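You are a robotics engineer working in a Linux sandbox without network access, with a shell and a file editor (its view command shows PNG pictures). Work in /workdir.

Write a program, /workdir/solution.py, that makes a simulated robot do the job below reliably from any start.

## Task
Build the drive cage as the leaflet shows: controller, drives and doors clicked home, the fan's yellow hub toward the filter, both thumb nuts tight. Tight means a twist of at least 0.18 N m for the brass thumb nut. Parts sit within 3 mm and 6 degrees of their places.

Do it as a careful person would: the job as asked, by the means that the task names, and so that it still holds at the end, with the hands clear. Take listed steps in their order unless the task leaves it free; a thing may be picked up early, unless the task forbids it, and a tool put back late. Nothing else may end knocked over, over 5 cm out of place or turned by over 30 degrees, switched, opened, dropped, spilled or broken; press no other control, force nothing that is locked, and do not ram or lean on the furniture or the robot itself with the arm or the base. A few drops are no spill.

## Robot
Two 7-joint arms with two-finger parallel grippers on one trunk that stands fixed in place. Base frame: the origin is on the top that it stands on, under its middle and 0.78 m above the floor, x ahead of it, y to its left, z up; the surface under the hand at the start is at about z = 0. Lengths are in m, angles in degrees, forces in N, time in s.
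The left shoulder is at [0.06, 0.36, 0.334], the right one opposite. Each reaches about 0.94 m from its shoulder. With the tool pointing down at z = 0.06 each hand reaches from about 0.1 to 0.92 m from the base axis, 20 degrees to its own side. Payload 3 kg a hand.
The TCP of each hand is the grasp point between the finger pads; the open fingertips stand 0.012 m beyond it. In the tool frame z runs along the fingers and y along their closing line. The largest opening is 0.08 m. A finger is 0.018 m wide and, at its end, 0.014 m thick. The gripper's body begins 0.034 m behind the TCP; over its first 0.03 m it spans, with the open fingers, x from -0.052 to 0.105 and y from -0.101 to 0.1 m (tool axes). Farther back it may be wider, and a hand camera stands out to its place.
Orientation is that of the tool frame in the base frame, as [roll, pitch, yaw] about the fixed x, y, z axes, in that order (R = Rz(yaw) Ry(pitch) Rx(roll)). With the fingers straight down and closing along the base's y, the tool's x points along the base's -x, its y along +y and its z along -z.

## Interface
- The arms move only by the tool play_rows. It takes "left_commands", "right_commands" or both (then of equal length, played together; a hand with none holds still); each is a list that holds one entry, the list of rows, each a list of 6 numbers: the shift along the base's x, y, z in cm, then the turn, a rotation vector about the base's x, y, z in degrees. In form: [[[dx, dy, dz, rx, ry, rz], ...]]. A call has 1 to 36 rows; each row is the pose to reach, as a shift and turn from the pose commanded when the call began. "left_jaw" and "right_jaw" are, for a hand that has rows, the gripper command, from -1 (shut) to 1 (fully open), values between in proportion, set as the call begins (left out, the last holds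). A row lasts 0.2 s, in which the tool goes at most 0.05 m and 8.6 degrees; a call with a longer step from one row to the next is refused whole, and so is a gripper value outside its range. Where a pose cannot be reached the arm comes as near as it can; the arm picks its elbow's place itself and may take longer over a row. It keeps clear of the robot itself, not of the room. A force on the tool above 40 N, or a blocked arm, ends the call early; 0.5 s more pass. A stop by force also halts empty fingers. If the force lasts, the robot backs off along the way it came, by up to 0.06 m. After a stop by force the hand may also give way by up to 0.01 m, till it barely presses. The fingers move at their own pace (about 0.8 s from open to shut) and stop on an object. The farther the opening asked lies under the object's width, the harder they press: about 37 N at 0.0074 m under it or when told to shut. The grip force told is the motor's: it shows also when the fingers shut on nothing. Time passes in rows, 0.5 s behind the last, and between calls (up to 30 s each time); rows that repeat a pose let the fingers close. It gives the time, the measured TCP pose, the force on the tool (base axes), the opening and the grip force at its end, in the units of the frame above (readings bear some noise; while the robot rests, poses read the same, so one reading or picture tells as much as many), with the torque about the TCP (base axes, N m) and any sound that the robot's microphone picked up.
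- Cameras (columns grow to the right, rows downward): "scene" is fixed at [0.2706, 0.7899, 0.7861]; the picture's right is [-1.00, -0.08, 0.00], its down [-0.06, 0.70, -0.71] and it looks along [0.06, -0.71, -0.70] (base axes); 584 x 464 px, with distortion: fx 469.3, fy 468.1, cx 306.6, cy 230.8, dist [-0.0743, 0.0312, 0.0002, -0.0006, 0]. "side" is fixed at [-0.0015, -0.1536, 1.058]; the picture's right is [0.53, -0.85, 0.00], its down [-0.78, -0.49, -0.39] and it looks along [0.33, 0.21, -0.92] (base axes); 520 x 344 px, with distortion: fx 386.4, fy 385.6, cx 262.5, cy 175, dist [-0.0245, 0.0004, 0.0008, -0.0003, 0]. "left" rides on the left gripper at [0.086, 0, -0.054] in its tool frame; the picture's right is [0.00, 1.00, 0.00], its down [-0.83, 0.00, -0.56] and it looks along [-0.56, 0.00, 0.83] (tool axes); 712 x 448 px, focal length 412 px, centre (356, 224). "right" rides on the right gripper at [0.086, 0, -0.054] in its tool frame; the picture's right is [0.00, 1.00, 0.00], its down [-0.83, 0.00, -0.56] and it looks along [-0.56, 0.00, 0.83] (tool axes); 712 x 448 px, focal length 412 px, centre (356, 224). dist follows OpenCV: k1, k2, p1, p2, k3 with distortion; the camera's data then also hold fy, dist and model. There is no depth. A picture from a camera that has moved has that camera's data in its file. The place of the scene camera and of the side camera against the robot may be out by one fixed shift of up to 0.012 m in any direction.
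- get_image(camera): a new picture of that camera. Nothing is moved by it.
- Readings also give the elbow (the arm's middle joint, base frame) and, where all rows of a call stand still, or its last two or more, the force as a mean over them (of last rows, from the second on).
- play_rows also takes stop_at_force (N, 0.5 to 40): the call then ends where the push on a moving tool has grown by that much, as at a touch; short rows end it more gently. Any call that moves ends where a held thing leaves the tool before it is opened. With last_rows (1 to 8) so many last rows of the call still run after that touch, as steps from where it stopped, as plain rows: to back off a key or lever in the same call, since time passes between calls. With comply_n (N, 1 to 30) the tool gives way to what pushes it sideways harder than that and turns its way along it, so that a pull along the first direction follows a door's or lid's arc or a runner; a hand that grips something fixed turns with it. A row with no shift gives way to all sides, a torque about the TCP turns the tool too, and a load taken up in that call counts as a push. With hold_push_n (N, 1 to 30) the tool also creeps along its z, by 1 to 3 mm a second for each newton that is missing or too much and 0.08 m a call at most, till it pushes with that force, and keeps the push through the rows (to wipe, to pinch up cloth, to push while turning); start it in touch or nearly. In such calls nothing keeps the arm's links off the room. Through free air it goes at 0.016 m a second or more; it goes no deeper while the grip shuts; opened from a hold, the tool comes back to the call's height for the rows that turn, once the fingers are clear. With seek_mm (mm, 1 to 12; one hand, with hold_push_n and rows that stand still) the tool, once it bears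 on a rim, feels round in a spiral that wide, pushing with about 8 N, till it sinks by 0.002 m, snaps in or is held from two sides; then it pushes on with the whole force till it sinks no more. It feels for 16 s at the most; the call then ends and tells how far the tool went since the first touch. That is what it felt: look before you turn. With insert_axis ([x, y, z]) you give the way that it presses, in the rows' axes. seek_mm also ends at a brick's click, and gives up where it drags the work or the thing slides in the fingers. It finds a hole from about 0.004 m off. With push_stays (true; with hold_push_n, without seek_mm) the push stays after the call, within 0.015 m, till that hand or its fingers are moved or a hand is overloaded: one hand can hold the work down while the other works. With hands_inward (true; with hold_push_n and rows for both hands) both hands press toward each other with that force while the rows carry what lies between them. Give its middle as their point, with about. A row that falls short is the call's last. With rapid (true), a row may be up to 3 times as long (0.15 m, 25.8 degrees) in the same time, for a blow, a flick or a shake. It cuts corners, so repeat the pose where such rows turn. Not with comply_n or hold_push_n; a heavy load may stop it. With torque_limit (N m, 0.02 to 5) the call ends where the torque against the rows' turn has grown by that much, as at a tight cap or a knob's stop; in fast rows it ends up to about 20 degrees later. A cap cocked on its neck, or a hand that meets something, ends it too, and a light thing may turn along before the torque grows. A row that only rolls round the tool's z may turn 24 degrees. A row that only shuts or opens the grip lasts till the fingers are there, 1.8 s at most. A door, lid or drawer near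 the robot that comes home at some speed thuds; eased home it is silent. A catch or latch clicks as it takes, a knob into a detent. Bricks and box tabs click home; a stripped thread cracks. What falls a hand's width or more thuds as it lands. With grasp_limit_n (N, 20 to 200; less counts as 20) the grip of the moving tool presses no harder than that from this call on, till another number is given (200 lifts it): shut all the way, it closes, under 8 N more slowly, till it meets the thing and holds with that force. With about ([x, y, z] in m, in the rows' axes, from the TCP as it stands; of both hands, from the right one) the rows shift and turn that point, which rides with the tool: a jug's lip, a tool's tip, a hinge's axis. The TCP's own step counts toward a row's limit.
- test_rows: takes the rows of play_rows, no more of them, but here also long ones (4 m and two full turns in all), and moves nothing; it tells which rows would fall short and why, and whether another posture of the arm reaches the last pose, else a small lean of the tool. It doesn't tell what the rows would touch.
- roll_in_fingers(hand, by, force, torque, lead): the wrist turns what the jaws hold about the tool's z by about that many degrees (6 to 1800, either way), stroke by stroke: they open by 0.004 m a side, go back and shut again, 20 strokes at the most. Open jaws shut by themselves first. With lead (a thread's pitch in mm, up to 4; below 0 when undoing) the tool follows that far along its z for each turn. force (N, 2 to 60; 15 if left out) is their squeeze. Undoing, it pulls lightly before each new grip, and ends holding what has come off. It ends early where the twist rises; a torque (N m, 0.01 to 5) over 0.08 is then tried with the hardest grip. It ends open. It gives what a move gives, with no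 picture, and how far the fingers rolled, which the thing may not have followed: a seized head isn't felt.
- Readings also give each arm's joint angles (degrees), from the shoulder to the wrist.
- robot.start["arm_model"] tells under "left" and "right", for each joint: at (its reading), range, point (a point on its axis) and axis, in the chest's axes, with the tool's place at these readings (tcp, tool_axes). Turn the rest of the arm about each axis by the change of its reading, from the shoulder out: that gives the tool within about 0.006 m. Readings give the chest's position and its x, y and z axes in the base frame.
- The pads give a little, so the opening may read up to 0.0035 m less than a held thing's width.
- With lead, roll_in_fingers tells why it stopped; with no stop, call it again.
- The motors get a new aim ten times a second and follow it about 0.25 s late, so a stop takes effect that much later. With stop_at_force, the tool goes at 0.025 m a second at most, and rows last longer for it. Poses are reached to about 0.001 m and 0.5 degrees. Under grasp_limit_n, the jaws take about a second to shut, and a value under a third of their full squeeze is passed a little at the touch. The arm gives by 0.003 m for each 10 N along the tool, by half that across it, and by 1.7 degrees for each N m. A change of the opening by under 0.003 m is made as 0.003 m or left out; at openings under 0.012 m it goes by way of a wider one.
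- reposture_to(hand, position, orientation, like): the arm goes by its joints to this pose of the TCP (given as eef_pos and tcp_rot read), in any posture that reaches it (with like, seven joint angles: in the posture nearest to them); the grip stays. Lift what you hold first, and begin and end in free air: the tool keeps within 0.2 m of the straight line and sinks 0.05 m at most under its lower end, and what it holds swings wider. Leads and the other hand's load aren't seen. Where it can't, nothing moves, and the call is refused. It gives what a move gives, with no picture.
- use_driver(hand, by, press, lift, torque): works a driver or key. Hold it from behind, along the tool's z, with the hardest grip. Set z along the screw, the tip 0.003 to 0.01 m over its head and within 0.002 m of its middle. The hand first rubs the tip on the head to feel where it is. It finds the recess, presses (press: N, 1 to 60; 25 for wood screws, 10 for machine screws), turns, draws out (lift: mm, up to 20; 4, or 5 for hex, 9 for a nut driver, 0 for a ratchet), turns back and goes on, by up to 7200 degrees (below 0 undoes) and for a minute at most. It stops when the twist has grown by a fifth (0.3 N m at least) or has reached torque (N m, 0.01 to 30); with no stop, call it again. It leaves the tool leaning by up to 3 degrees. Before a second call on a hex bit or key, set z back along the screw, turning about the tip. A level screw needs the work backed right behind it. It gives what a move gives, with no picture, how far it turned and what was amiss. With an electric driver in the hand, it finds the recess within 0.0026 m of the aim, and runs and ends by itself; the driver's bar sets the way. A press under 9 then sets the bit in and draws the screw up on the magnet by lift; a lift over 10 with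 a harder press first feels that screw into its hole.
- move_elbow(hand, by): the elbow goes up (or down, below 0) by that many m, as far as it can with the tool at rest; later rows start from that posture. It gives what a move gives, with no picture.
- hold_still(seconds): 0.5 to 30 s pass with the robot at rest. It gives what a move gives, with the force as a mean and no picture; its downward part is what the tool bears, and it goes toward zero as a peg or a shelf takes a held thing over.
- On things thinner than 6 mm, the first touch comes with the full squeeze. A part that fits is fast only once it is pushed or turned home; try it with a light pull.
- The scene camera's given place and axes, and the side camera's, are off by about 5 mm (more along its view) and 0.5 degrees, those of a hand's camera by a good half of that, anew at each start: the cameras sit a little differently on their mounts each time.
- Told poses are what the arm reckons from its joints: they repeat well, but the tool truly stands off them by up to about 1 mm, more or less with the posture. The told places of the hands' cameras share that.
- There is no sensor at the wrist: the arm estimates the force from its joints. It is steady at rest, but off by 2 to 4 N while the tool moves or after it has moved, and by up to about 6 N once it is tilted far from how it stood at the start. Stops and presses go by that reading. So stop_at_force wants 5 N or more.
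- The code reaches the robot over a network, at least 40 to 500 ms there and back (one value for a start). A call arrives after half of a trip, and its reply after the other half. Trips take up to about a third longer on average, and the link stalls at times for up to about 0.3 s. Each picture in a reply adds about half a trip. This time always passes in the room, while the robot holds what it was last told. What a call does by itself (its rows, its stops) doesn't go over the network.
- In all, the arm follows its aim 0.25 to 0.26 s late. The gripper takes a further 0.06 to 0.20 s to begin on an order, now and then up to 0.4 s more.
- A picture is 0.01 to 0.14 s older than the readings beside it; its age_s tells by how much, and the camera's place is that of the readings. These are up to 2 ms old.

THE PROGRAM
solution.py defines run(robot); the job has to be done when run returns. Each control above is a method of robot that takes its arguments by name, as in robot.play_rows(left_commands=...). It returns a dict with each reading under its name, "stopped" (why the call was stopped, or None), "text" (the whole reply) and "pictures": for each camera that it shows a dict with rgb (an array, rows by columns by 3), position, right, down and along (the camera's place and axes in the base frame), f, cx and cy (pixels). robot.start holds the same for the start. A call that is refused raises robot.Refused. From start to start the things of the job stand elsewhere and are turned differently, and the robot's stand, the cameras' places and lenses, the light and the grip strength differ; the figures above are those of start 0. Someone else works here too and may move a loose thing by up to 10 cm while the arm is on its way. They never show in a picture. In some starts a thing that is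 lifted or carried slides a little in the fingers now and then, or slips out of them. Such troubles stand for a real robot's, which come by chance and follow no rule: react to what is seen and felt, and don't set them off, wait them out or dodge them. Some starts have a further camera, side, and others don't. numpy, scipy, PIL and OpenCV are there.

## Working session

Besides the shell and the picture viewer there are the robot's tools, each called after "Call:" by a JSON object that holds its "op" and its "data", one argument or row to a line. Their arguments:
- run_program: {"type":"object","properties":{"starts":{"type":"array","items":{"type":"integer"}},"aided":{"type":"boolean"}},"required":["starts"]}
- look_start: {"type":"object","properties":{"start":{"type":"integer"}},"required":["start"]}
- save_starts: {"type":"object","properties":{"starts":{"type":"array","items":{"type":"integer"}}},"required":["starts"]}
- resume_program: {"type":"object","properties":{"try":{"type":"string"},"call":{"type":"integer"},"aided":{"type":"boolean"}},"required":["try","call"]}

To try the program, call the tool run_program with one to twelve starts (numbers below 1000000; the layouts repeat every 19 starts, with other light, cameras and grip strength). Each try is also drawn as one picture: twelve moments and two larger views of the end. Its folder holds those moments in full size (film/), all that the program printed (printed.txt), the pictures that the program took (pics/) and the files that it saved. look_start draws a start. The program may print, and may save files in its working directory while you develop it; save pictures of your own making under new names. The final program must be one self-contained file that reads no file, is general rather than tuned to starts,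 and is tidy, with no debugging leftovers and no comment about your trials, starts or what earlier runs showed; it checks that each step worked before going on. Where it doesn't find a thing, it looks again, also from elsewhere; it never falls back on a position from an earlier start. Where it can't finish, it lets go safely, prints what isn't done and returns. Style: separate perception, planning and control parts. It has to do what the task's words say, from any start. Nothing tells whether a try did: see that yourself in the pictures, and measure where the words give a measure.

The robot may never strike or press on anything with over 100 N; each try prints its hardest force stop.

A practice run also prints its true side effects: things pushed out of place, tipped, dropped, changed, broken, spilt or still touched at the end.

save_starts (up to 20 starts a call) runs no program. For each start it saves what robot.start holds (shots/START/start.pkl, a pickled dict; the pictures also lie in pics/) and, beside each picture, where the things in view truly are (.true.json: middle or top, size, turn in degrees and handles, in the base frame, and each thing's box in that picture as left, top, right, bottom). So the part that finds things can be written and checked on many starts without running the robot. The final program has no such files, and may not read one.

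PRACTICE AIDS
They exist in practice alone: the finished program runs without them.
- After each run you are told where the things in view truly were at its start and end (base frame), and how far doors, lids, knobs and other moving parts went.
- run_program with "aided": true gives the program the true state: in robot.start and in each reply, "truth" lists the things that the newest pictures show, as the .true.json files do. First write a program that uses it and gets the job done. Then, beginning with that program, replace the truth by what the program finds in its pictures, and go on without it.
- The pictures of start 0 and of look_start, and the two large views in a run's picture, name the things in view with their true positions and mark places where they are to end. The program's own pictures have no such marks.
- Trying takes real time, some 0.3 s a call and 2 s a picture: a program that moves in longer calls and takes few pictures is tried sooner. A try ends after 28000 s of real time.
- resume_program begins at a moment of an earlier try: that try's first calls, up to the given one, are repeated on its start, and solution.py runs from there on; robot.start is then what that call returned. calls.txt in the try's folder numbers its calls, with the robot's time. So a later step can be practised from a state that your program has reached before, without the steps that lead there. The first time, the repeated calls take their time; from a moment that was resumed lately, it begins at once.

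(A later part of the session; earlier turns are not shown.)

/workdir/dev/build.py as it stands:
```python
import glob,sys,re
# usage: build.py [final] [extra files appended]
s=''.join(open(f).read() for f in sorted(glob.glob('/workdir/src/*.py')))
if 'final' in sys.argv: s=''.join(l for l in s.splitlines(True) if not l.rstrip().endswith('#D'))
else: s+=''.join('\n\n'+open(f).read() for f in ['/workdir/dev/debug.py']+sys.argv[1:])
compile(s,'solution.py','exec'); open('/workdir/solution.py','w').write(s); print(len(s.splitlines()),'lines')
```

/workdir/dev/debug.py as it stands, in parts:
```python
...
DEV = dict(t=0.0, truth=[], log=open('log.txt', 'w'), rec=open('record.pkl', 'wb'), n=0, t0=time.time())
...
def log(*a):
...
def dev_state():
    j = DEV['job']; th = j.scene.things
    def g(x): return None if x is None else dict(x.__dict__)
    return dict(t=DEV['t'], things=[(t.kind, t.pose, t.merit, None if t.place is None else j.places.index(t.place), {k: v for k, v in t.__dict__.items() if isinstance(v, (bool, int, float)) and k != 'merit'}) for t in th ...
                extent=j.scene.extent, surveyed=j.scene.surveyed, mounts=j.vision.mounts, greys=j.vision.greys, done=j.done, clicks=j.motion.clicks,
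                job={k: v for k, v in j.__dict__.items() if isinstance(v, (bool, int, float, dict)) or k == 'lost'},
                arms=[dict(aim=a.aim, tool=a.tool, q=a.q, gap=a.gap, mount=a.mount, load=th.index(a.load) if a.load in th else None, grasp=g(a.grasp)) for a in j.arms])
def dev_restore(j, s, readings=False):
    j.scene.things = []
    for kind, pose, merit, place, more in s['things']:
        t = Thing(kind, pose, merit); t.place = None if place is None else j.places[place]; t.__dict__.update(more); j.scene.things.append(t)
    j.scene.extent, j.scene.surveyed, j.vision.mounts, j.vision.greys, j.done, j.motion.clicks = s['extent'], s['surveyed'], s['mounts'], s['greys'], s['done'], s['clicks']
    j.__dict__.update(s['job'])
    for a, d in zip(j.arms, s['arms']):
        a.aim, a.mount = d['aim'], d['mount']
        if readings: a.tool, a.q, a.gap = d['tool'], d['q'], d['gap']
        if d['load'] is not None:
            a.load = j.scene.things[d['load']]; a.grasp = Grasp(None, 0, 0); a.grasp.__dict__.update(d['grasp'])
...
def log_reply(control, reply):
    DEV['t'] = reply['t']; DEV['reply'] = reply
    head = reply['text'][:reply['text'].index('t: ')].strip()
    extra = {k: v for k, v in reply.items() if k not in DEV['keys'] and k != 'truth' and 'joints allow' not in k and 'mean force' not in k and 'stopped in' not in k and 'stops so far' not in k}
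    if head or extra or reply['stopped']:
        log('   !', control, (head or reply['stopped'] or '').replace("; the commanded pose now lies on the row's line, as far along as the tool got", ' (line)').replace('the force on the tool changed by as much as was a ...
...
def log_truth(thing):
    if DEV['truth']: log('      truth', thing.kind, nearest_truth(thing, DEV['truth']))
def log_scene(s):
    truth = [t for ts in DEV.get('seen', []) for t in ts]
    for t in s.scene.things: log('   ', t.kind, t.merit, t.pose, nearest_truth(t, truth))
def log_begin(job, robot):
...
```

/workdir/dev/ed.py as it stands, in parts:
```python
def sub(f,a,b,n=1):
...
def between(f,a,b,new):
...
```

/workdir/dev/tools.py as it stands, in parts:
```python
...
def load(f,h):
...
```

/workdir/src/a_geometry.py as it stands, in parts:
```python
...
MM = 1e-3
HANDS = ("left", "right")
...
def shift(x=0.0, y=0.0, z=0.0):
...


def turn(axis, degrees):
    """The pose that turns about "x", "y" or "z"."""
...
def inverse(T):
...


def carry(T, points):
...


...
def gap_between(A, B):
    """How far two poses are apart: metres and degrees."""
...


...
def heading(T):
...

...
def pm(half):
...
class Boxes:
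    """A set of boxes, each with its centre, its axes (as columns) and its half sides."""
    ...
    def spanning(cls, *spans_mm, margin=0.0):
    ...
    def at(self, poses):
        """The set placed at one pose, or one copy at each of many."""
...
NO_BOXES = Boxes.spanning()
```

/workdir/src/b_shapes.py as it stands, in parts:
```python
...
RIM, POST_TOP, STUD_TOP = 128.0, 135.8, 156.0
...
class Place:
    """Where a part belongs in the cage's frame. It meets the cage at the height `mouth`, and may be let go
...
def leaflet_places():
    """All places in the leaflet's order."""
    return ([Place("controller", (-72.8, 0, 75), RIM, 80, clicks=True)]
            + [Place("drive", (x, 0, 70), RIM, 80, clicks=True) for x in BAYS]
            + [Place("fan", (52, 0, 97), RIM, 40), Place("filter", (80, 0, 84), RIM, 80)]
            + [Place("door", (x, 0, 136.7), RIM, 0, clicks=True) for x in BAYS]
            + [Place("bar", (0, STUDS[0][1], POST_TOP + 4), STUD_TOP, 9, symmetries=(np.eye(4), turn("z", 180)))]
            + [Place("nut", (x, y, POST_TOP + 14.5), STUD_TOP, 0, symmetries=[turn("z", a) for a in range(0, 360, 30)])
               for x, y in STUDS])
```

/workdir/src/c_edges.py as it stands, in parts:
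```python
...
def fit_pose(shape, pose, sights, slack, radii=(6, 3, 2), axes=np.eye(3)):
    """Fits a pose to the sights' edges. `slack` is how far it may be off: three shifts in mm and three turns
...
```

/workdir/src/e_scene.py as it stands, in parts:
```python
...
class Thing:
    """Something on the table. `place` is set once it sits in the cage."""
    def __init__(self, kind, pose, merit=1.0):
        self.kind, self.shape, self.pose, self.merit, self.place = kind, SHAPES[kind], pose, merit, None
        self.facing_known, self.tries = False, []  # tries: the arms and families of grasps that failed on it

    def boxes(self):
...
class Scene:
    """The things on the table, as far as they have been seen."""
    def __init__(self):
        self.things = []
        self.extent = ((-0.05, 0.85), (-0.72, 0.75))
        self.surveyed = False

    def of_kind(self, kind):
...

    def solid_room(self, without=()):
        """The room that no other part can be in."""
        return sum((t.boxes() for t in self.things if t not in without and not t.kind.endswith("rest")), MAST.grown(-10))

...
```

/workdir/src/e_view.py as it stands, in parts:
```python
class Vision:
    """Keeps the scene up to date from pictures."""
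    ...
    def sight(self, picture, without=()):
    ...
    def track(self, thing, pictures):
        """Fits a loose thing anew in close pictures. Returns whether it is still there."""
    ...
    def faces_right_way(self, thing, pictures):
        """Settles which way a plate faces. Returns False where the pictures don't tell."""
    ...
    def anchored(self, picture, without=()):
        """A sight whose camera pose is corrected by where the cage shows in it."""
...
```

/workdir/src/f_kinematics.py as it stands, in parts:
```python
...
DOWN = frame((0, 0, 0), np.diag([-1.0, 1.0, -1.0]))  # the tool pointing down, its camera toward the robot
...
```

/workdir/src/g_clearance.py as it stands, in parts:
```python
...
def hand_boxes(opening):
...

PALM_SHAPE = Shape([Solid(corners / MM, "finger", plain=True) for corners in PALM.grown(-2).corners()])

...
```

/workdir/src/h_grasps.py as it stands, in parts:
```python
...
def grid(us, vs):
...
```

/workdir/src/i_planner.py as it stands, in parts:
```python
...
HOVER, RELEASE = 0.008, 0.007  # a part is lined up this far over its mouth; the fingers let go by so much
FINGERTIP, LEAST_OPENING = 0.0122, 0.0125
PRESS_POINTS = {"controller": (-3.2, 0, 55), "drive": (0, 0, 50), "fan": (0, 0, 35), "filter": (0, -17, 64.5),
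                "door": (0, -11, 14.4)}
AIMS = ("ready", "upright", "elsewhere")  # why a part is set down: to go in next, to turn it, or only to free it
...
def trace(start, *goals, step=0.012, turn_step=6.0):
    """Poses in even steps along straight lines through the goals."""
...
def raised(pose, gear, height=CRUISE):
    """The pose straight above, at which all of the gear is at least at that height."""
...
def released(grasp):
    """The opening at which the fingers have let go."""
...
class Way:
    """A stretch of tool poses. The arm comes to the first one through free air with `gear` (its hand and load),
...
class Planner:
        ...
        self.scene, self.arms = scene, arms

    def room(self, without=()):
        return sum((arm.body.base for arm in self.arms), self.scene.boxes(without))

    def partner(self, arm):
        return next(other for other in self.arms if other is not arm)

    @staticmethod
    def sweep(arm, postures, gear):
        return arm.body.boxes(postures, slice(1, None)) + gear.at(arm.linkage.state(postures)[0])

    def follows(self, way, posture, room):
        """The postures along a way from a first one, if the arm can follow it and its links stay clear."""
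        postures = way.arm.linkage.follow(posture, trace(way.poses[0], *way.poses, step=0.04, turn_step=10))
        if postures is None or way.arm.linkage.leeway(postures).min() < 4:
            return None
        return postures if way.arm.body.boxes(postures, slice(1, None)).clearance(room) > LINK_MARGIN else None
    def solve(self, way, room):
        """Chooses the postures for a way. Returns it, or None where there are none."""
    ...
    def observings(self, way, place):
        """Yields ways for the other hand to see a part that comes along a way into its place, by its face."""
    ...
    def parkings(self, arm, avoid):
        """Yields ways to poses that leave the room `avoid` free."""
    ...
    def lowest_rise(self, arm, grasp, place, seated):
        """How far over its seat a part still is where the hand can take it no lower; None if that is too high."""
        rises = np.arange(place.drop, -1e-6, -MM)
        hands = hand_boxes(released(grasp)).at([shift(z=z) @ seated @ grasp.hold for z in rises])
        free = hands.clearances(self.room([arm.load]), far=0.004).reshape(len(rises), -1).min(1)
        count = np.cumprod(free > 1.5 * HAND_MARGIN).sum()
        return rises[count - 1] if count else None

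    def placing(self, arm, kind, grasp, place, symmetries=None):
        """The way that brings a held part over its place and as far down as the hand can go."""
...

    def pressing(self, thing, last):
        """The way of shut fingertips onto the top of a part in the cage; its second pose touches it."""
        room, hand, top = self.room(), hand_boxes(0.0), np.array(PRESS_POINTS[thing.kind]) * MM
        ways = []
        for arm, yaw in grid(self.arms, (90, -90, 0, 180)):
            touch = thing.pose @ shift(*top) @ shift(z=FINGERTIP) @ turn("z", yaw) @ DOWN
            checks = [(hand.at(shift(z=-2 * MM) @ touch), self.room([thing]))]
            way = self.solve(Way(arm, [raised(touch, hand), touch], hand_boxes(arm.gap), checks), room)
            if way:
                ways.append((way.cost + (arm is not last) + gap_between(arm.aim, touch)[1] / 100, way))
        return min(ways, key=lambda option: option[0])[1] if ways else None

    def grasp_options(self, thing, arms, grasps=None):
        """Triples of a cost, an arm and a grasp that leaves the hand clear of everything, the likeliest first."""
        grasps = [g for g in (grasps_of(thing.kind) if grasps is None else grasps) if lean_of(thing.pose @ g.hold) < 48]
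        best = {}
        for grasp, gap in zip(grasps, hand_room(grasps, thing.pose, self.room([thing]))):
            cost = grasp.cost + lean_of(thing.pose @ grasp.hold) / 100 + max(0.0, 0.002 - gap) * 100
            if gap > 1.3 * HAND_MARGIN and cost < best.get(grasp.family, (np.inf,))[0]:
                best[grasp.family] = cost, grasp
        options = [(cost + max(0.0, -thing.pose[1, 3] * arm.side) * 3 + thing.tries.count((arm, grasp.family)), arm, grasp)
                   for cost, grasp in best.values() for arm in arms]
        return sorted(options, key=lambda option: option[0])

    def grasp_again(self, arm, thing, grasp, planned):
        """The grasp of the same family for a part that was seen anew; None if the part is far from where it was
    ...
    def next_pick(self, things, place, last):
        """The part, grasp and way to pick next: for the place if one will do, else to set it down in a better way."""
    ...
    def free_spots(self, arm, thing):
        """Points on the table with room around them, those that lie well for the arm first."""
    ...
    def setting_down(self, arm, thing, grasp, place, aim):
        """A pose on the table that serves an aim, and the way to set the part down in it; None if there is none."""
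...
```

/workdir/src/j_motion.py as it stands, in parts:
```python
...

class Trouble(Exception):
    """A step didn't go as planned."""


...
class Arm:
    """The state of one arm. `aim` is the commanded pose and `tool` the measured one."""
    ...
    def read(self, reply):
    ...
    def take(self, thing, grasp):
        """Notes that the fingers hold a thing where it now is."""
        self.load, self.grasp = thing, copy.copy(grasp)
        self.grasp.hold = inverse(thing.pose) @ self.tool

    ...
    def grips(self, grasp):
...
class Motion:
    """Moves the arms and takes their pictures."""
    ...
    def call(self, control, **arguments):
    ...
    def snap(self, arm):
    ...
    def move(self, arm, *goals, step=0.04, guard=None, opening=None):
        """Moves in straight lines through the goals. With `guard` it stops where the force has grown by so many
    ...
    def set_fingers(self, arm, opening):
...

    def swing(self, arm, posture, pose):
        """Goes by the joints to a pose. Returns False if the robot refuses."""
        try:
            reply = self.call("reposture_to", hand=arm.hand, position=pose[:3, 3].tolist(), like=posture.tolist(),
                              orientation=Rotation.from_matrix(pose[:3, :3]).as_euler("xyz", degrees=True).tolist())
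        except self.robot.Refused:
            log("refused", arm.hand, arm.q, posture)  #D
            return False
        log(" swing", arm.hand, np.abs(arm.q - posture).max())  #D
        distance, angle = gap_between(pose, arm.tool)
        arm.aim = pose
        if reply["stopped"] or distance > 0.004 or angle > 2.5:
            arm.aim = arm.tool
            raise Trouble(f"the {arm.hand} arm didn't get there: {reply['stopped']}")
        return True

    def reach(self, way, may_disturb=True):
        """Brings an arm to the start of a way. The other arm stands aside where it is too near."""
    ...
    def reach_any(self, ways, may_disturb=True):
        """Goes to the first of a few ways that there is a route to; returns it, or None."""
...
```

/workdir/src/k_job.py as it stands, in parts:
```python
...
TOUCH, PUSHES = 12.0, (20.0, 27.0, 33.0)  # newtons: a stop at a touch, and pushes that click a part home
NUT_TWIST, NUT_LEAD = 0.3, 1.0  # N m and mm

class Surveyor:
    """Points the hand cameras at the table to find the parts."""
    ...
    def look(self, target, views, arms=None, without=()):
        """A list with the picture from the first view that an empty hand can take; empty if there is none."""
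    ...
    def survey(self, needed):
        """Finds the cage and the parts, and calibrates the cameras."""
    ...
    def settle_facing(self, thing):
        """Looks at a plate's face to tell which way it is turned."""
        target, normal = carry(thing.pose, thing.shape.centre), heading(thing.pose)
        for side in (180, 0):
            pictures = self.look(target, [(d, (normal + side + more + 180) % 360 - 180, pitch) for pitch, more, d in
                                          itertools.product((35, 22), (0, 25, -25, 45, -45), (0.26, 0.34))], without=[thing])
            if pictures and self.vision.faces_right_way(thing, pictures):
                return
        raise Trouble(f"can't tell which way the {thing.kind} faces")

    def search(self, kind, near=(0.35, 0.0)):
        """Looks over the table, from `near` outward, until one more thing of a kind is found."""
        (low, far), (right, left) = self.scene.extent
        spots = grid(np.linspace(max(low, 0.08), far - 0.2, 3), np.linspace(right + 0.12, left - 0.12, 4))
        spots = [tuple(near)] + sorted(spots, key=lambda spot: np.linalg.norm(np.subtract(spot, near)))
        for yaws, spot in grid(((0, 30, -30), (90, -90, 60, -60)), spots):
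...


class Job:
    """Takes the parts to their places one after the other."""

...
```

```bash
cd /workdir && cat dev/ed.py && python3 - <<'E'
import sys; sys.path.insert(0,'dev')
from ed import *
between('k_','class Job:',None,'''class Handler:
    """Picks parts up and sets them down."""

    def __init__(self, scene, vision, planner, motion, surveyor):
        self.scene, self.vision, self.planner, self.motion, self.surveyor = scene, vision, planner, motion, surveyor
        self.last_arm = None

    def pick(self, thing, grasp, way):
        """Takes a part, following it in the hand's pictures. Returns early where it has to be planned anew."""
        arm, motion, planned = way.arm, self.motion, thing.pose
        log("pick", thing.kind, arm.hand, thing.pose, "hold", grasp.hold, grasp.opening)  #D
        thing.tries.append((arm, grasp.family))
        motion.set_fingers(arm, grasp.opening)
        motion.reach(way)
        pictures = []
        for back in (0.055, 0.015):
            pictures.append(self.surveyor.snap(arm))
            if not self.vision.track(thing, pictures) and not self.vision.track(thing, pictures[-1:]):
                self.scene.lose(thing)
                raise Trouble("it isn't where it was")
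            log_truth(thing)  #D
            grasp = self.planner.grasp_again(arm, thing, grasp, planned)
            if grasp is None:
                return motion.rise(arm)
            if not motion.move(arm, thing.pose @ grasp.hold @ shift(z=-back), step=0.02, opening=grasp.opening,
                               guard=TOUCH + 3):
                raise Trouble("the hand met something")
        if not motion.move(arm, arm.aim @ shift(z=0.015), step=0.005, guard=TOUCH):
            raise Trouble("the fingers met something")
        motion.move(arm, arm.aim, opening=0.0)
        log(" grip", arm.gap / MM, grasp.width / MM, arm.force)  #D
        if not arm.grips(grasp):
            motion.move(arm, arm.aim, opening=grasp.opening)
            raise Trouble("the fingers didn't close on it")
        arm.take(thing, grasp)
        self.last_arm = arm
        if not motion.move(arm, shift(z=0.025) @ arm.aim, step=0.005, guard=TOUCH + 6):
            self.release(arm)
            raise Trouble("it doesn't come up freely")
        thing.tries = []
        motion.move(arm, raised(arm.aim, arm.gear()), step=0.03)

    def measure(self, arm, observer=None):
        """Finds out how the held part sits in the fingers."""
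        thing = arm.load
        pictures = [self.surveyor.snap(a) for a in (arm, observer) if a]
        sights = [self.vision.anchored(p, [thing]) if observer else self.vision.sight(p, [thing]) for p in pictures]
        fit = self.vision.held_pose(thing, arm.tool, sights)
        log(" held", fit.support, fit.count, inverse(thing.pose) @ fit.pose)  #D
        if fit.support < 0.4 or not arm.grips(arm.grasp):
            thing.doubts += 1
            raise Trouble("it can't be made out in the fingers")
        thing.pose = fit.pose
        arm.take(thing, arm.grasp)
        log_truth(thing)  #D

    def set_down(self, arm, place):
        """Lays the held part on the table, so that it can be taken in a better way."""
        thing, motion = arm.load, self.motion
        self.measure(arm)
        plan = next(filter(None, (self.planner.setting_down(arm, thing, arm.grasp, place, aim) for aim in AIMS)), None)
        if plan is None:
            return self.put_away(arm)
        pose, way = plan
        log("set down", pose)  #D
        motion.reach(way)
        if not motion.move(arm, shift(z=0.015) @ way.poses[1], step=0.02, guard=TOUCH):
            thing.doubts += 1
            raise Trouble("it met something on the way down")
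        motion.move(arm, way.poses[1], step=0.005, guard=TOUCH)
        self.release(arm)
        thing.pose = pose
        motion.move(arm, way.poses[2], step=0.02)

    def put_away(self, arm):
        """Lowers what the fingers hold, however it sits in them, until it touches the table, and lets go."""
        thing, motion = arm.load, self.motion
        way = motion.reach_any(self.planner.lowerings(arm, thing))
        if way is None:
            raise Trouble("there is no room to set it down")
        log("put away", way.poses[1])  #D
        motion.move(arm, way.poses[1], step=0.005, guard=TOUCH)
        arm.load = arm.grasp = None
        self.scene.lose(thing)
        motion.move(arm, arm.aim, opening=min(0.08, arm.gap + 0.03))
        motion.move(arm, way.poses[0], step=0.02)

    def release(self, arm):
        opening = released(arm.grasp)
        if not arm.grips(arm.grasp):
            raise Trouble("it has slid in the fingers")
        arm.load = arm.grasp = None
        self.motion.move(arm, arm.aim, opening=opening)

    def recover(self):
        """Notes what has left the fingers, brings both hands up into free air, and gets rid of a doubtful hold."""
        for arm in self.motion.arms:
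            if arm.load and arm.gap < EMPTY_GAP:
                self.scene.lose(arm.load)
                arm.load = arm.grasp = None
            self.motion.rise(arm)
        for arm in self.motion.arms:
            if arm.load and (arm.load.doubts > 1 or not arm.grips(arm.grasp)):
                self.put_away(arm)


class Job:
    """Takes the parts to their places one after the other."""

    def __init__(self, robot):
        self.scene, self.arms = Scene(), [Arm(hand, robot.start) for hand in HANDS]
        self.vision, self.planner = Vision(self.scene), Planner(self.scene, self.arms)
        self.motion = Motion(robot, self.arms, self.planner)
        self.surveyor = Surveyor(self.scene, self.vision, self.planner, self.motion)
        self.handler = Handler(self.scene, self.vision, self.planner, self.motion, self.surveyor)
        self.places, self.done, self.clicks_before = leaflet_places(), 0, 0

    def build(self):
        if not self.scene.surveyed:
            self.surveyor.survey([place.kind for place in self.places])
        for place in self.places[self.done:]:
            self.fill(place)
            self.done += 1

    def fill(self, place):
        """Gets a part into a place and home, trying anew after each trouble."""
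        for attempt in range(ATTEMPTS):
            try:
                log("=== fill", place.kind, place.pose[0, 3] / MM)  #D
                if attempt:
                    self.handler.recover()
                for _ in range(12):
                    if self.scene.occupant(place):
                        return self.seat(self.scene.occupant(place))
                    self.advance(place)
                raise Trouble("no hand gets a good hold of it")
            except Trouble as trouble:
                log("TROUBLE", trouble)  #D
                print(f"{place.kind}: {trouble}")
        raise Trouble(f"the {place.kind} doesn't go into its place")

    def advance(self, place):
        """Takes the next step toward filling a place."""
        arm = next((arm for arm in self.arms if arm.load), None)
        loose = [thing for thing in self.scene.of_kind(place.kind) if thing.place is None]
        if arm and self.planner.placing(arm, place.kind, arm.grasp, place):
            self.insert(arm, place)
        elif arm:
            self.handler.set_down(arm, place)
        elif self.scene.lost:
            self.surveyor.find_again(self.scene.lost[0], self.places[self.done:])
        elif place.kind in ("controller", "fan") and not loose[0].facing_known:
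            self.surveyor.settle_facing(loose[0])
        else:
            self.handler.pick(*self.planner.next_pick(loose, place, self.handler.last_arm))

    def insert(self, arm, place):
        """Lines the held part up over its place, lowers it into the cage and lets go."""
        thing, motion, handler = arm.load, self.motion, self.handler
        motion.reach(way := self.planner.placing(arm, place.kind, arm.grasp, place))
        view = motion.reach_any(self.planner.observings(way, place), may_disturb=False)
        observer = view and view.arm
        log(" observer", observer and observer.tool)  #D
        seated = self.scene.cage.pose @ place.pose @ way.symmetry
        hover = shift(z=place.entry + HOVER) @ seated
        handler.measure(arm, observer)
        way = self.planner.placing(arm, place.kind, arm.grasp, place, [way.symmetry])
        if way is None:
            return
        if not motion.move(arm, way.poses[0], guard=TOUCH + 6) or not motion.move(arm, way.poses[1], step=0.015, guard=TOUCH):
            thing.doubts += 1
            raise Trouble("it met something over the cage")
        for _ in range(3):
            handler.measure(arm, observer)
            miss = np.linalg.norm(carry(thing.pose, thing.shape.corners) - carry(hover, thing.shape.corners), axis=1).max()
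            log(" miss", miss / MM, inverse(hover) @ thing.pose)  #D
            rise = self.planner.lowest_rise(arm, arm.grasp, place, seated)
            if rise is None or miss > 0.02:
                return motion.rise(arm)
            motion.move(arm, hover @ arm.grasp.hold, step=0.012, guard=TOUCH)
            if miss < 2.5 * MM:
                break
        self.clicks_before = motion.clicks
        motion.move(arm, shift(z=rise + (MM if place.clicks else 0)) @ seated @ arm.grasp.hold, step=0.005, guard=TOUCH)
        height = thing.pose[2, 3] - seated[2, 3]
        log(" lowered", height / MM, rise / MM, arm.force)  #D
        if height > rise + 3 * MM:
            thing.doubts += 1
            raise Trouble("it caught on the way in")
        if place.kind == "nut":
            return self.start_nut(arm, place)
        handler.release(arm)
        thing.pose, thing.place = seated, place
        motion.move(arm, shift(z=0.02) @ arm.aim, step=0.01)
        motion.move(arm, raised(arm.aim, arm.gear()))

    def seat(self, thing):
        """Gets a part that is in its place all the way home; one that won't go there is to be taken out again."""
        place = thing.place
        for attempt in range(4):
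            rise = self.surveyor.height_over_seat(thing)
            clicked = self.motion.clicks > self.clicks_before or attempt > 1
            if rise < SEATED and (clicked or not place.clicks) and (thing.kind != "nut" or thing.tight):
                return
            if thing.kind == "nut":
                self.tighten(thing, rise)
            elif attempt < 3 and self.press(thing, rise) and rise < SEATED:
                return
        if thing.kind != "nut":
            thing.pose, thing.place = shift(z=rise) @ thing.pose, None
        raise Trouble("it doesn't go home")

    def press(self, thing, rise):
        """Presses on a part with the shut fingertips. Returns whether it clicked."""
        motion = self.motion
        way = self.planner.pressing(thing, rise, self.handler.last_arm)
        if way is None:
            raise Trouble("no hand can press it")
        arm, (above, touch, home) = way.arm, way.poses
        motion.reach(way)
        motion.set_fingers(arm, 0.0)
        motion.move(arm, shift(z=0.006) @ touch, step=0.01, guard=TOUCH)
        for push in PUSHES if thing.place.clicks else (TOUCH,):
            if motion.clicks == self.clicks_before or not thing.place.clicks:
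                motion.move(arm, shift(z=-0.016) @ home, step=0.001, guard=push)
                log(" pressed", push, (arm.tool[2, 3] - home[2, 3]) / MM, arm.force, motion.clicks - self.clicks_before)  #D
                motion.move(arm, shift(z=0.005) @ arm.aim)
        motion.move(arm, shift(z=0.02) @ touch, step=0.02)
        motion.move(arm, above)
        return motion.clicks > self.clicks_before

    def start_nut(self, arm, place):
        """Turns the held nut onto the thread of its stud."""
        thing, motion = arm.load, self.motion
        if not arm.grips(arm.grasp):
            raise Trouble("it has left the fingers")
        arm.load = arm.grasp = None
        thing.pose, thing.place = self.scene.cage.pose @ place.pose, place
        motion.screw(arm, 540)
        motion.move(arm, shift(z=0.03) @ arm.aim, step=0.01, opening=NUT_OPENING)
        motion.move(arm, raised(arm.aim, arm.gear()))

    def tighten(self, thing, rise):
        """Runs a started nut down until its twist rises."""
        motion = self.motion
        way = self.planner.screwing(thing, rise, self.handler.last_arm)
        if way is None:
            raise Trouble("no hand can turn it")
        arm = way.arm
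        motion.reach(way)
        motion.set_fingers(arm, NUT_OPENING)
        if not motion.move(arm, way.poses[1], step=0.01, guard=TOUCH):
            raise Trouble("the fingers met something")
        thing.tight = motion.screw(arm, np.clip(360 * (rise / MM / NUT_LEAD + 1.5), 540, 1800))
        log_nut(self, arm, thing)  #D
        motion.move(arm, arm.aim, opening=NUT_OPENING)
        motion.move(arm, shift(z=0.03) @ arm.aim, step=0.01)
        motion.move(arm, raised(arm.aim, arm.gear()))

    def finish(self):
        """Sets down what is still held, and takes both hands clear."""
        for _ in range(3):
            try:
                self.handler.recover()
                for arm in self.arms:
                    if arm.load:
                        self.handler.put_away(arm)
                for arm in self.arms:
                    self.motion.reach_any(self.planner.parkings(arm, NO_BOXES))
                return
            except Trouble as trouble:
                print(f"Clearing up: {trouble}")


def run(robot):
    job = Job(robot)
    log_begin(job, robot)  #D
    try:
        job.build()
        print("The drive cage is built.")
    except Trouble as trouble:
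        print(f"Stopped: {trouble}")
        print("Not done:", ", ".join(place.kind for place in job.places[job.done:]))
    job.finish()
''')
sub('k_','NUT_TWIST, NUT_LEAD = 0.3, 1.0  # N m and mm','''ATTEMPTS = 10
SEATED = 0.0022  # a part that is seen less than this over its seat is in it''')
sub('k_','''            if pictures and self.vision.faces_right_way(thing, pictures):
                return
''','''            if pictures and self.vision.faces_right_way(thing, pictures):
                thing.facing_known = True
                return
''')
sub('k_','''    def search(self, kind, near''','''    def cage_views(self, place):
        """Yields growing lists of pictures of a place: from where the hands are, then from more sides."""
        pictures = [self.snap(arm) for arm in self.motion.arms if not arm.load]
        yield pictures
        target = carry(self.scene.cage.pose, [*place.pose[:2, 3], RIM * MM])
        for yaws in ((-60, -90, -30), (60, 90, 30), (0, 180)):
            pictures = pictures + self.look(target, [(d, yaw, pitch) for pitch, d, yaw in itertools.product(
                (25, 10), (0.24, 0.3), yaws)], without=self.scene.things)
            yield pictures[-3:]

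    def height_over_seat(self, thing):
        """How far over its seat a part is seen. Where it isn't seen in its place at all, it counts as lost."""
        for pictures in self.cage_views(thing.place):
            rise = self.vision.rise_in_place(thing, pictures)
            if rise is not None:
                log_truth(thing)  #D
                return rise
        self.scene.lose(thing)
        raise Trouble("it isn't in its place")

    def find_again(self, lost, places):
        """Finds a lost part: in a free place that it may have fallen into, or else on the table."""
        cage = self.scene.cage
        for place in places:
            seat = Thing(lost.kind, cage.pose @ place.pose)
            if (place.kind == lost.kind != "nut" and not self.scene.occupant(place)
                    and np.linalg.norm((seat.pose - lost.pose)[:2, 3]) < 0.04):
                seat.place = place
                if any(self.vision.rise_in_place(seat, pictures) is not None
                       for pictures in itertools.islice(self.cage_views(place), 2)):
                    self.scene.things.append(seat)
                    break
        else:
            self.search(lost.kind, lost.pose[:2, 3])
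        self.scene.lost.remove(lost)

    def search(self, kind, near''')
sub('e_scene','''        self.facing_known, self.tries = False, []  # tries: the arms and families of grasps that failed on it
''','''        self.facing_known = self.tight = False
        self.tries, self.doubts = [], 0  # the grasps that failed on it, and the troubles since it was picked
''')
sub('e_view','''        self.things = []
''','''        self.things, self.lost = [], []
''')
sub('e_view','''    def solid_room(''','''    def occupant(self, place):
        return next((thing for thing in self.things if thing.place is place), None)

    def lose(self, thing):
        self.things.remove(thing)
        self.lost.append(thing)

    def solid_room(''')
sub('e_view','''    @staticmethod
    def held_pose(''','''    def rise_in_place(self, thing, pictures):
        """How far over its seat the pictures show a part in its place; None if they don't show it there."""
        sights, best = [self.anchored(picture, [thing]) for picture in pictures], None
        for rise in np.arange(0, thing.place.entry + 0.004, 0.006):
            fit = fit_pose(thing.shape, shift(z=rise) @ thing.pose, sights, (1, 1, 4, 1, 1.5, 1), (8, 4, 2))
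            if fit.count > 40 and fit.support > (best.support + 0.03 if best else 0.62):
                best = fit
                if fit.support > 0.8:
                    break
        log(" check", best and (best.support, best.count), best and inverse(thing.pose) @ best.pose)  #D
        return best and best.pose[2, 3] - thing.pose[2, 3]

    @staticmethod
    def held_pose(''')
between('i_','    def pressing(','    def grasp_options(','''    def handiest(self, ways, last):
        """Of some ways the one that is easiest, with the arm that was used last if that will do."""
        room = self.room()
        return min(filter(None, (self.solve(way, room) for way in ways)), default=None,
                   key=lambda way: way.cost + (way.arm is not last) + gap_between(way.arm.aim, way.poses[0])[1] / 100)

    def pressing(self, thing, rise, last):
        """The way of shut fingertips onto a part that stands over its seat: above it, touching it, and home."""
        hand, ways = hand_boxes(0.0), []
        for arm, yaw in grid(self.arms, (90, -90, 0, 180)):
            home = thing.pose @ shift(*np.array(PRESS_POINTS[thing.kind]) * MM) @ shift(z=FINGERTIP) @ turn("z", yaw) @ DOWN
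            touch = shift(z=max(rise, 0.0)) @ home
            checks = [(hand.at(shift(z=-2 * MM) @ home), self.room([thing]))]
            ways.append(Way(arm, [raised(touch, hand), touch, home], hand_boxes(arm.gap), checks))
        return self.handiest(ways, last)

    def screwing(self, nut, rise, last):
        """The way of open fingers down around a nut on its stud, with room for the wrist to roll."""
        hand, ways = hand_boxes(NUT_OPENING), []
        for arm, yaw in grid(self.arms, range(0, 360, 45)):
            tool = shift(*nut.pose[:3, 3]) @ shift(z=max(rise, 0.0) + NUT_HOLD) @ turn("z", yaw) @ DOWN
            ways.append(Way(arm, [raised(tool, hand), tool], hand + ROLLING))
        return self.handiest(ways, last)

    def lowerings(self, arm, thing):
        """Yields ways straight down onto free spots of the table, for a part whose hold isn't known."""
        room, size = self.room([thing]), thing.shape.radius / MM
        gear = hand_boxes(arm.gap) + Boxes.spanning((pm(size), pm(size), (0, 2 * size)))
        for spot, yaw in grid(self.free_spots(arm, thing)[:8], (0, 45, -45, 90, -90)):
            tool = shift(*spot, FINGERTIP + 2 * MM) @ turn("z", yaw) @ DOWN
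            checks = [(hand_boxes(0.08).at(trace(shift(z=0.2) @ tool, tool)), room)]
            way = self.solve(Way(arm, [raised(tool, gear, 0.05), tool], arm.gear(), checks), room)
            if way:
                yield way

''')
sub('h_','''FINGERTIP, LEAST_OPENING = 0.0122, 0.0125
''','''FINGERTIP, LEAST_OPENING = 0.0122, 0.0125
NUT_OPENING, NUT_HOLD = 0.036, 0.0105  # the fingers around a nut on its stud, and the TCP over its middle
''')
sub('h_','''"door": (0, -11, 14.4)}''','''"door": (0, -11, 14.4), "bar": (0, 0, 4)}''')
sub('g_','''PALM_SHAPE =''','''ROLLING = Boxes.spanning((pm(110), pm(110), (-100, -34)))  # the room that the hand sweeps as it rolls
PALM_SHAPE =''')
sub('b_','''Place("nut", (x, y, POST_TOP + 14.5), STUD_TOP, 0,''','''Place("nut", (x, y, POST_TOP + 14.5), STUD_TOP, 6,''')
sub('i_','''        rises = np.arange(place.drop, -1e-6, -MM)''','''        rises = np.arange(place.drop, (NUT_START if place.kind == "nut" else 0) - 1e-6, -MM)''')
sub('h_','''NUT_OPENING, NUT_HOLD = 0.036, 0.0105  # the fingers around a nut on its stud, and the TCP over its middle
''','''NUT_OPENING, NUT_HOLD = 0.036, 0.0105  # the fingers around a nut on its stud, and the TCP over its middle
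NUT_START = 0.005  # a nut meets the thread a little more than this over its seat
''')
sub('j_','''class Trouble(Exception):''','''EMPTY_GAP = 0.0004  # shut fingers with nothing between them read less than this
NUT_TWIST, NUT_LEAD = 0.3, 1.0  # N m and mm


class Trouble(Exception):''')
sub('j_','''        self.load, self.grasp = thing, copy.copy(grasp)
''','''        thing.doubts *= thing is self.load
        self.load, self.grasp = thing, copy.copy(grasp)
''')
sub('j_','''    def swing(self, arm, posture, pose):''','''    def screw(self, arm, degrees):
        """Turns a nut between the fingers clockwise, following its thread. Returns whether it came tight."""
        reply = self.call("roll_in_fingers", hand=arm.hand, by=float(degrees), force=15, torque=NUT_TWIST, lead=NUT_LEAD)
        arm.aim = shift(*arm.tool[:3, 3]) @ turn("z", heading(arm.tool) + 180) @ DOWN
        log(" roll", reply["text"][:reply["text"].index("t: ")], reply["stopped"], arm.tool)  #D
        return "rose to the torque" in reply["text"]

    def swing(self, arm, posture, pose):''')
s=open('dev/debug.py').read()
s=s.replace("and 'stops so far' not in k}","and 'stops so far' not in k and 'stopped (' not in k}")
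s=s.replace("or k == 'lost'},","}, lost=[(t.kind, t.pose) for t in j.scene.lost],")
s=s.replace("    j.__dict__.update(s['job'])\n","    j.__dict__.update(s['job']); j.scene.lost = [Thing(*t) for t in s.get('lost', [])]\n")
s=s.replace("def log_scene(s):","def log_nut(job, arm, thing): pass\ndef log_scene(s):")
open('dev/debug.py','w').write(s)
open('/tmp/e.py','w').write('''
_places = leaflet_places
def leaflet_places(): return _places()[-3:]
def log_nut(job, arm, thing):
    if not thing.tight: return
    m = job.motion
    def yaw():
        job.surveyor.snap(arm)
        return [(t['yaw'], t['centre'][2]) for t in DEV['truth'] if 'nut' in t['name'] and np.linalg.norm(np.array(t['centre'])-thing.pose[:3,3])<.02]
    log('TIGHT', yaw(), arm.q)
    m.move(arm, arm.aim, opening=NUT_OPENING)
    m.move(arm, arm.aim @ turn('z', -40))
    m.move(arm, arm.aim, opening=0.0)
    log('gripped', yaw(), arm.gap, DEV['reply'][arm.hand+'_torque'], DEV['reply'][arm.hand+'_grasp_force'])
    for k in range(16):
        m.move(arm, arm.aim @ turn('z', 2 if k < 8 else 8), guard=30)
        log('turned', k, heading(arm.aim), heading(arm.tool), yaw(), DEV['reply'][arm.hand+'_torque'])
''')
E
python3 dev/build.py /tmp/e.py
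```

```text
def sub(f,a,b,n=1):
    f='/workdir/src/'+[x for x in sorted(__import__('os').listdir('/workdir/src')) if x.startswith(f)][0] if '/' not in f else f
    s=open(f).read(); assert a in s,(f,a); open(f,'w').write(s.replace(a,b,n))
def between(f,a,b,new):
    f='/workdir/src/'+[x for x in sorted(__import__('os').listdir('/workdir/src')) if x.startswith(f)][0] if '/' not in f else f
    s=open(f).read(); i=s.index(a); j=s.index(b,i+1) if b else len(s); open(f,'w').write(s[:i]+new+s[j:])
2365 linesTraceback (most recent call last):
  File "<stdin>", line 337, in <module>
  File "/workdir/dev/ed.py", line 3, in sub
    s=open(f).read(); assert a in s,(f,a); open(f,'w').write(s.replace(a,b,n))
                             ^^^^^^
AssertionError: ('/workdir/src/e_view.py', '        self.things = []\n')
```

Call:
{"op": "run_program", "data": {
  "starts": [1],
  "aided": true
}}

```text
start 1: the program crashed; ended at 0 s after 0 calls; force stops 0; side effects: none; picture: runs/022_start1/film.png
truly, at the start (base frame, m): cage fan middle [0.277, -0.179, 0.043], turned -92.0 degrees; dust filter middle [0.337, 0.574, 0.072], turned -106.0 degrees; lock bar middle [0.41, -0.105, 0.019], turned -90.0 degrees; slim drive middle [0.294, 0.424, 0.058], turned -106.0 degrees; slim drive middle [0.302, 0.453, 0.058], turned -106.0 degrees; slim drive middle [0.31, 0.482, 0.058], turned -106.0 degrees; slim drive middle [0.318, 0.511, 0.058], turned -106.0 degrees; bay door middle [0.565, -0.01, 0.011], turned -155.0 degrees; bay door middle [0.417, 0.232, 0.011], turned -55.0 degrees; bay door middle [0.188, -0.089, 0.011], turned 173.0 degrees; bay door middle [0.188, 0.066, 0.011], turned -179.0 degrees; brass thumb nut middle [0.468, 0.127, 0.007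], turned 16.0 degrees; brass thumb nut middle [0.135, -0.235, 0.007], turned 66.0 degrees; controller board middle [0.327, 0.539, 0.063], turned -106.0 degrees; drive rest middle [0.315, 0.499, 0.014], turned -106.0 degrees; drive cage frame middle [0.29, 0.18, 0.083], turned -90.0 degrees
truly, at the end (base frame, m): cage fan middle [0.277, -0.179, 0.043], turned -92.0 degrees; dust filter middle [0.337, 0.574, 0.072], turned -106.0 degrees; lock bar middle [0.41, -0.105, 0.019], turned -90.0 degrees; slim drive middle [0.294, 0.424, 0.058], turned -106.0 degrees; slim drive middle [0.302, 0.453, 0.058], turned -106.0 degrees; slim drive middle [0.31, 0.482, 0.058], turned -106.0 degrees; slim drive middle [0.318, 0.511, 0.058], turned -106.0 degrees; bay door middle [0.565, -0.01, 0.011], turned -155.0 degrees; bay door middle [0.417, 0.232, 0.011], turned -55.0 degrees; bay door middle [0.188, -0.089, 0.011], turned 173.0 degrees; bay door middle [0.188, 0.066, 0.011], turned -179.0 degrees; brass thumb nut middle [0.468, 0.127, 0.007], turned 16.0 degrees; brass thumb nut middle [0.135, -0.235, 0.007], turned 66.0 degrees; controller board middle [0.327, 0.539, 0.063], turned -106.0 degrees; drive rest middle [0.315, 0.499, 0.014], turned -106.0 degrees; drive cage frame middle [0.29, 0.18, 0.083], turned -90.0 degrees
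Traceback (most recent call last):
  File "solution.py", line 2346, in run
    x=X(robot); h='left'
      ^
NameError: name 'X' is not defined
```

```bash
cd /workdir && grep -n "^class \|^def " src/e_*.py src/h_*.py src/i_*.py | cut -c1-70 && cat > dev/ed.py <<'E'
import glob
def _find(f,a):
    if '/' in f: return f
    hits=[x for x in sorted(glob.glob('/workdir/src/*.py')) if a in open(x).read()]
    own=[x for x in hits if x.split('/')[-1].startswith(f)]
    assert own or len(hits)==1,(f,a,hits)
    return (own or hits)[0]
def sub(f,a,b,n=1):
    f=_find(f,a); s=open(f).read(); assert a in s,(f,a); open(f,'w').write(s.replace(a,b,n))
def between(f,a,b,new):
    f=_find(f,a); s=open(f).read(); i=s.index(a); j=s.index(b,i+1) if b else len(s); open(f,'w').write(s[:i]+new+s[j:])
E
python3 - <<'E'
import sys; sys.path.insert(0,'dev')
from ed import *
sub('e_','''        self.things = []
''','''        self.things, self.lost = [], []
''')
sub('e_','''    def solid_room(''','''    def occupant(self, place):
        return next((thing for thing in self.things if thing.place is place), None)

    def lose(self, thing):
        self.things.remove(thing)
        self.lost.append(thing)

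    def solid_room(''')
sub('e_view','''    @staticmethod
    def held_pose(''','''    def rise_in_place(self, thing, pictures):
        """How far over its seat the pictures show a part in its place; None if they don't show it there."""
        sights, best = [self.anchored(picture, [thing]) for picture in pictures], None
        for rise in np.arange(0, thing.place.entry + 0.004, 0.006):
            fit = fit_pose(thing.shape, shift(z=rise) @ thing.pose, sights, (1, 1, 4, 1, 1.5, 1), (8, 4, 2))
            if fit.count > 40 and fit.support > (best.support + 0.03 if best else 0.62):
                best = fit
                if fit.support > 0.8:
                    break
        log(" check", best and (best.support, best.count), best and inverse(thing.pose) @ best.pose)  #D
        return best and best.pose[2, 3] - thing.pose[2, 3]

    @staticmethod
    def held_pose(''')
between('i_','    def pressing(','    def grasp_options(','''    def handiest(self, ways, last):
        """Of some ways the one that is easiest, with the arm that was used last if that will do."""
        room = self.room()
        return min(filter(None, (self.solve(way, room) for way in ways)), default=None,
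                   key=lambda way: way.cost + (way.arm is not last) + gap_between(way.arm.aim, way.poses[0])[1] / 100)

    def pressing(self, thing, rise, last):
        """The way of shut fingertips onto a part that stands over its seat: above it, touching it, and home."""
        hand, ways = hand_boxes(0.0), []
        for arm, yaw in grid(self.arms, (90, -90, 0, 180)):
            home = thing.pose @ shift(*np.array(PRESS_POINTS[thing.kind]) * MM) @ shift(z=FINGERTIP) @ turn("z", yaw) @ DOWN
            touch = shift(z=max(rise, 0.0)) @ home
            checks = [(hand.at(shift(z=-2 * MM) @ home), self.room([thing]))]
            ways.append(Way(arm, [raised(touch, hand), touch, home], hand_boxes(arm.gap), checks))
        return self.handiest(ways, last)

    def screwing(self, nut, rise, last):
        """The way of open fingers down around a nut on its stud, with room for the wrist to roll."""
        hand, ways = hand_boxes(NUT_OPENING), []
        for arm, yaw in grid(self.arms, range(0, 360, 45)):
            tool = shift(*nut.pose[:3, 3]) @ shift(z=max(rise, 0.0) + NUT_HOLD) @ turn("z", yaw) @ DOWN
            ways.append(Way(arm, [raised(tool, hand), tool], hand + ROLLING))
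        return self.handiest(ways, last)

    def lowerings(self, arm, thing):
        """Yields ways straight down onto free spots of the table, for a part whose hold isn't known."""
        room, size = self.room([thing]), thing.shape.radius / MM
        gear = hand_boxes(arm.gap) + Boxes.spanning((pm(size), pm(size), (0, 2 * size)))
        for spot, yaw in grid(self.free_spots(arm, thing)[:8], (0, 45, -45, 90, -90)):
            tool = shift(*spot, FINGERTIP + 2 * MM) @ turn("z", yaw) @ DOWN
            checks = [(hand_boxes(0.08).at(trace(shift(z=0.2) @ tool, tool)), room)]
            way = self.solve(Way(arm, [raised(tool, gear, 0.05), tool], arm.gear(), checks), room)
            if way:
                yield way

''')
sub('h_','''FINGERTIP, LEAST_OPENING = 0.0122, 0.0125
''','''FINGERTIP, LEAST_OPENING = 0.0122, 0.0125
NUT_OPENING, NUT_HOLD = 0.036, 0.0105  # the fingers around a nut on its stud, and the TCP over its middle
NUT_START = 0.005  # a nut meets the thread a little more than this over its seat
''')
sub('h_','''"door": (0, -11, 14.4)}''','''"door": (0, -11, 14.4), "bar": (0, 0, 4)}''')
sub('g_','''PALM_SHAPE =''','''ROLLING = Boxes.spanning((pm(110), pm(110), (-100, -34)))  # the room that the hand sweeps as it rolls
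PALM_SHAPE =''')
sub('b_','''Place("nut", (x, y, POST_TOP + 14.5), STUD_TOP, 0,''','''Place("nut", (x, y, POST_TOP + 14.5), STUD_TOP, 6,''')
sub('i_','''        rises = np.arange(place.drop, -1e-6, -MM)''','''        rises = np.arange(place.drop, (NUT_START if place.kind == "nut" else 0) - 1e-6, -MM)''')
sub('j_','''class Trouble(Exception):''','''EMPTY_GAP = 0.0004  # shut fingers with nothing between them read less than this
NUT_TWIST, NUT_LEAD = 0.3, 1.0  # N m and mm


class Trouble(Exception):''')
sub('j_','''        self.load, self.grasp = thing, copy.copy(grasp)
''','''        thing.doubts *= thing is self.load
        self.load, self.grasp = thing, copy.copy(grasp)
''')
sub('j_','''    def swing(self, arm, posture, pose):''','''    def screw(self, arm, degrees):
        """Turns a nut between the fingers clockwise, following its thread. Returns whether it came tight."""
        reply = self.call("roll_in_fingers", hand=arm.hand, by=float(degrees), force=15, torque=NUT_TWIST, lead=NUT_LEAD)
        arm.aim = shift(*arm.tool[:3, 3]) @ turn("z", heading(arm.tool) + 180) @ DOWN
        log(" roll", reply["text"][:reply["text"].index("t: ")], reply["stopped"], arm.tool)  #D
        return "rose to the torque" in reply["text"]

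    def swing(self, arm, posture, pose):''')
s=open('dev/debug.py').read()
s=s.replace("and 'stops so far' not in k}","and 'stops so far' not in k and 'stopped (' not in k}")
s=s.replace("or k == 'lost'},","}, lost=[(t.kind, t.pose) for t in j.scene.lost],")
s=s.replace("    j.__dict__.update(s['job'])\n","    j.__dict__.update(s['job']); j.scene.lost = [Thing(*t) for t in s.get('lost', [])]\n")
s=s.replace("def log_scene(s):","def log_nut(job, arm, thing): pass\ndef log_scene(s):")
open('dev/debug.py','w').write(s)
open('/tmp/e.py','w').write('''
_places = leaflet_places
def leaflet_places(): return _places()[-3:]
Surveyor._survey = Surveyor.survey
Surveyor.survey = lambda self, needed: self._survey([p.kind for p in _places()])
def log_nut(job, arm, thing):
    if not thing.tight: return
    m = job.motion
    def yaw():
        job.surveyor.snap(arm)
        return [(t['yaw'], t['centre'][2]) for t in DEV['truth'] if 'nut' in t['name'] and np.linalg.norm(np.array(t['centre'])-thing.pose[:3,3])<.02]
    log('TIGHT', yaw(), arm.q)
    m.move(arm, arm.aim, opening=NUT_OPENING)
    m.move(arm, arm.aim @ turn('z', -40))
    m.move(arm, arm.aim, opening=0.0)
    log('gripped', yaw(), arm.gap, DEV['reply'][arm.hand+'_torque'], DEV['reply'][arm.hand+'_grasp_force'])
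    for k in range(16):
        m.move(arm, arm.aim @ turn('z', 2 if k < 8 else 8), guard=30)
        log('turned', k, heading(arm.aim), heading(arm.tool), yaw(), DEV['reply'][arm.hand+'_torque'])
''')
E
python3 dev/build.py /tmp/e.py && python3 -m pyflakes solution.py 2>/dev/null | head; grep -n "def height_over_seat\|def find_again\|class Handler\|self.doubts" src/*.py
```

```text
src/e_scene.py:5:def hull_boxes(kind):
src/e_scene.py:26:class Thing:
src/e_scene.py:38:def refine(kind, pose, sights, radii=(6, 3, 2)):
src/e_scene.py:47:def table_extent(scans, middle, limits):
src/e_scene.py:66:def find(kind, scans, region, occupied, count=1):
src/e_scene.py:86:def turned_round(thing):
src/e_scene.py:91:def colour_evidence(shape, pose, rival, sights):
src/e_scene.py:111:class Scene:
src/e_view.py:3:class Vision:
src/h_grasps.py:5:class Grasp:
src/h_grasps.py:17:def pinches(kind, across, faces, patch, points, lea
src/h_grasps.py:33:def hand_room(grasps, pose, room):
src/h_grasps.py:43:def grid(us, vs):
src/h_grasps.py:48:def grasps_of(kind):
src/h_grasps.py:73:def skin_of(kind):
src/h_grasps.py:83:def rough_grasps(thing):
src/i_planner.py:14:def trace(start, *goals, step=0.012, turn_step=6.0
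src/i_planner.py:25:def raised(pose, gear, height=CRUISE):
src/i_planner.py:30:def released(grasp):
src/i_planner.py:35:def lean_of(tool):
src/i_planner.py:39:class Way:
src/i_planner.py:48:class Planner:
2420 lines
src/e_scene.py:32:        self.tries, self.doubts = [], 0  # the grasps that failed on it, and the troubles since it was picked
src/k_job.py:96:    def height_over_seat(self, thing):
src/k_job.py:106:    def find_again(self, lost, places):
src/k_job.py:136:class Handler:
```

Call:
{"op": "run_program", "data": {
  "starts": [1],
  "aided": true
}}

```text
start 1: the program ran to its end; ended at 500 s after 193 calls; force stops 0; side effects: none; picture: runs/023_start1/film.png
truly, at the start (base frame, m): cage fan middle [0.277, -0.179, 0.043], turned -92.0 degrees; dust filter middle [0.337, 0.574, 0.072], turned -106.0 degrees; lock bar middle [0.41, -0.105, 0.019], turned -90.0 degrees; slim drive middle [0.294, 0.424, 0.058], turned -106.0 degrees; slim drive middle [0.302, 0.453, 0.058], turned -106.0 degrees; slim drive middle [0.31, 0.482, 0.058], turned -106.0 degrees; slim drive middle [0.318, 0.511, 0.058], turned -106.0 degrees; bay door middle [0.565, -0.01, 0.011], turned -155.0 degrees; bay door middle [0.417, 0.232, 0.011], turned -55.0 degrees; bay door middle [0.188, -0.089, 0.011], turned 173.0 degrees; bay door middle [0.188, 0.066, 0.011], turned -179.0 degrees; brass thumb nut middle [0.468, 0.127, 0.007], turned 16.0 degrees; brass thumb nut middle [0.135, -0.235, 0.007], turned 66.0 degrees; controller board middle [0.327, 0.539, 0.063], turned -106.0 degrees; drive rest middle [0.315, 0.499, 0.014], turned -106.0 degrees; drive cage frame middle [0.29, 0.18, 0.083], turned -90.0 degrees
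truly, at the end (base frame, m): cage fan middle [0.277, -0.179, 0.043], turned -92.0 degrees; dust filter middle [0.337, 0.574, 0.072], turned -106.0 degrees; lock bar middle [0.312, 0.179, 0.139], turned -90.0 degrees; slim drive middle [0.294, 0.424, 0.058], turned -106.0 degrees; slim drive middle [0.302, 0.453, 0.058], turned -106.0 degrees; slim drive middle [0.31, 0.482, 0.058], turned -106.0 degrees; slim drive middle [0.318, 0.511, 0.058], turned -106.0 degrees; bay door middle [0.565, -0.01, 0.011], turned -155.0 degrees; bay door middle [0.417, 0.232, 0.011], turned -55.0 degrees; bay door middle [0.188, -0.089, 0.011], turned 173.0 degrees; bay door middle [0.188, 0.066, 0.011], turned -179.0 degrees; brass thumb nut middle [0.312, 0.28, 0.15], turned -11.0 degrees; brass thumb nut middle [0.135, -0.235, 0.007], turned 66.0 degrees; controller board middle [0.327, 0.539, 0.063], turned -106.0 degrees
nut: there is no free way for the left arm
nut: there is no free way for the left arm
nut: there is no free way for the left arm
nut: there is no free way for the left arm
nut: there is no free way for the left arm
nut: there is no free way for the left arm
nut: there is no free way for the left arm
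nut: there is no free way for the left arm
nut: there is no free way for the left arm
nut: there is no free way for the left arm
Stopped: the nut doesn't go into its place
Not done: nut
real time 240 s, robot 499 s, 64 pictures
```

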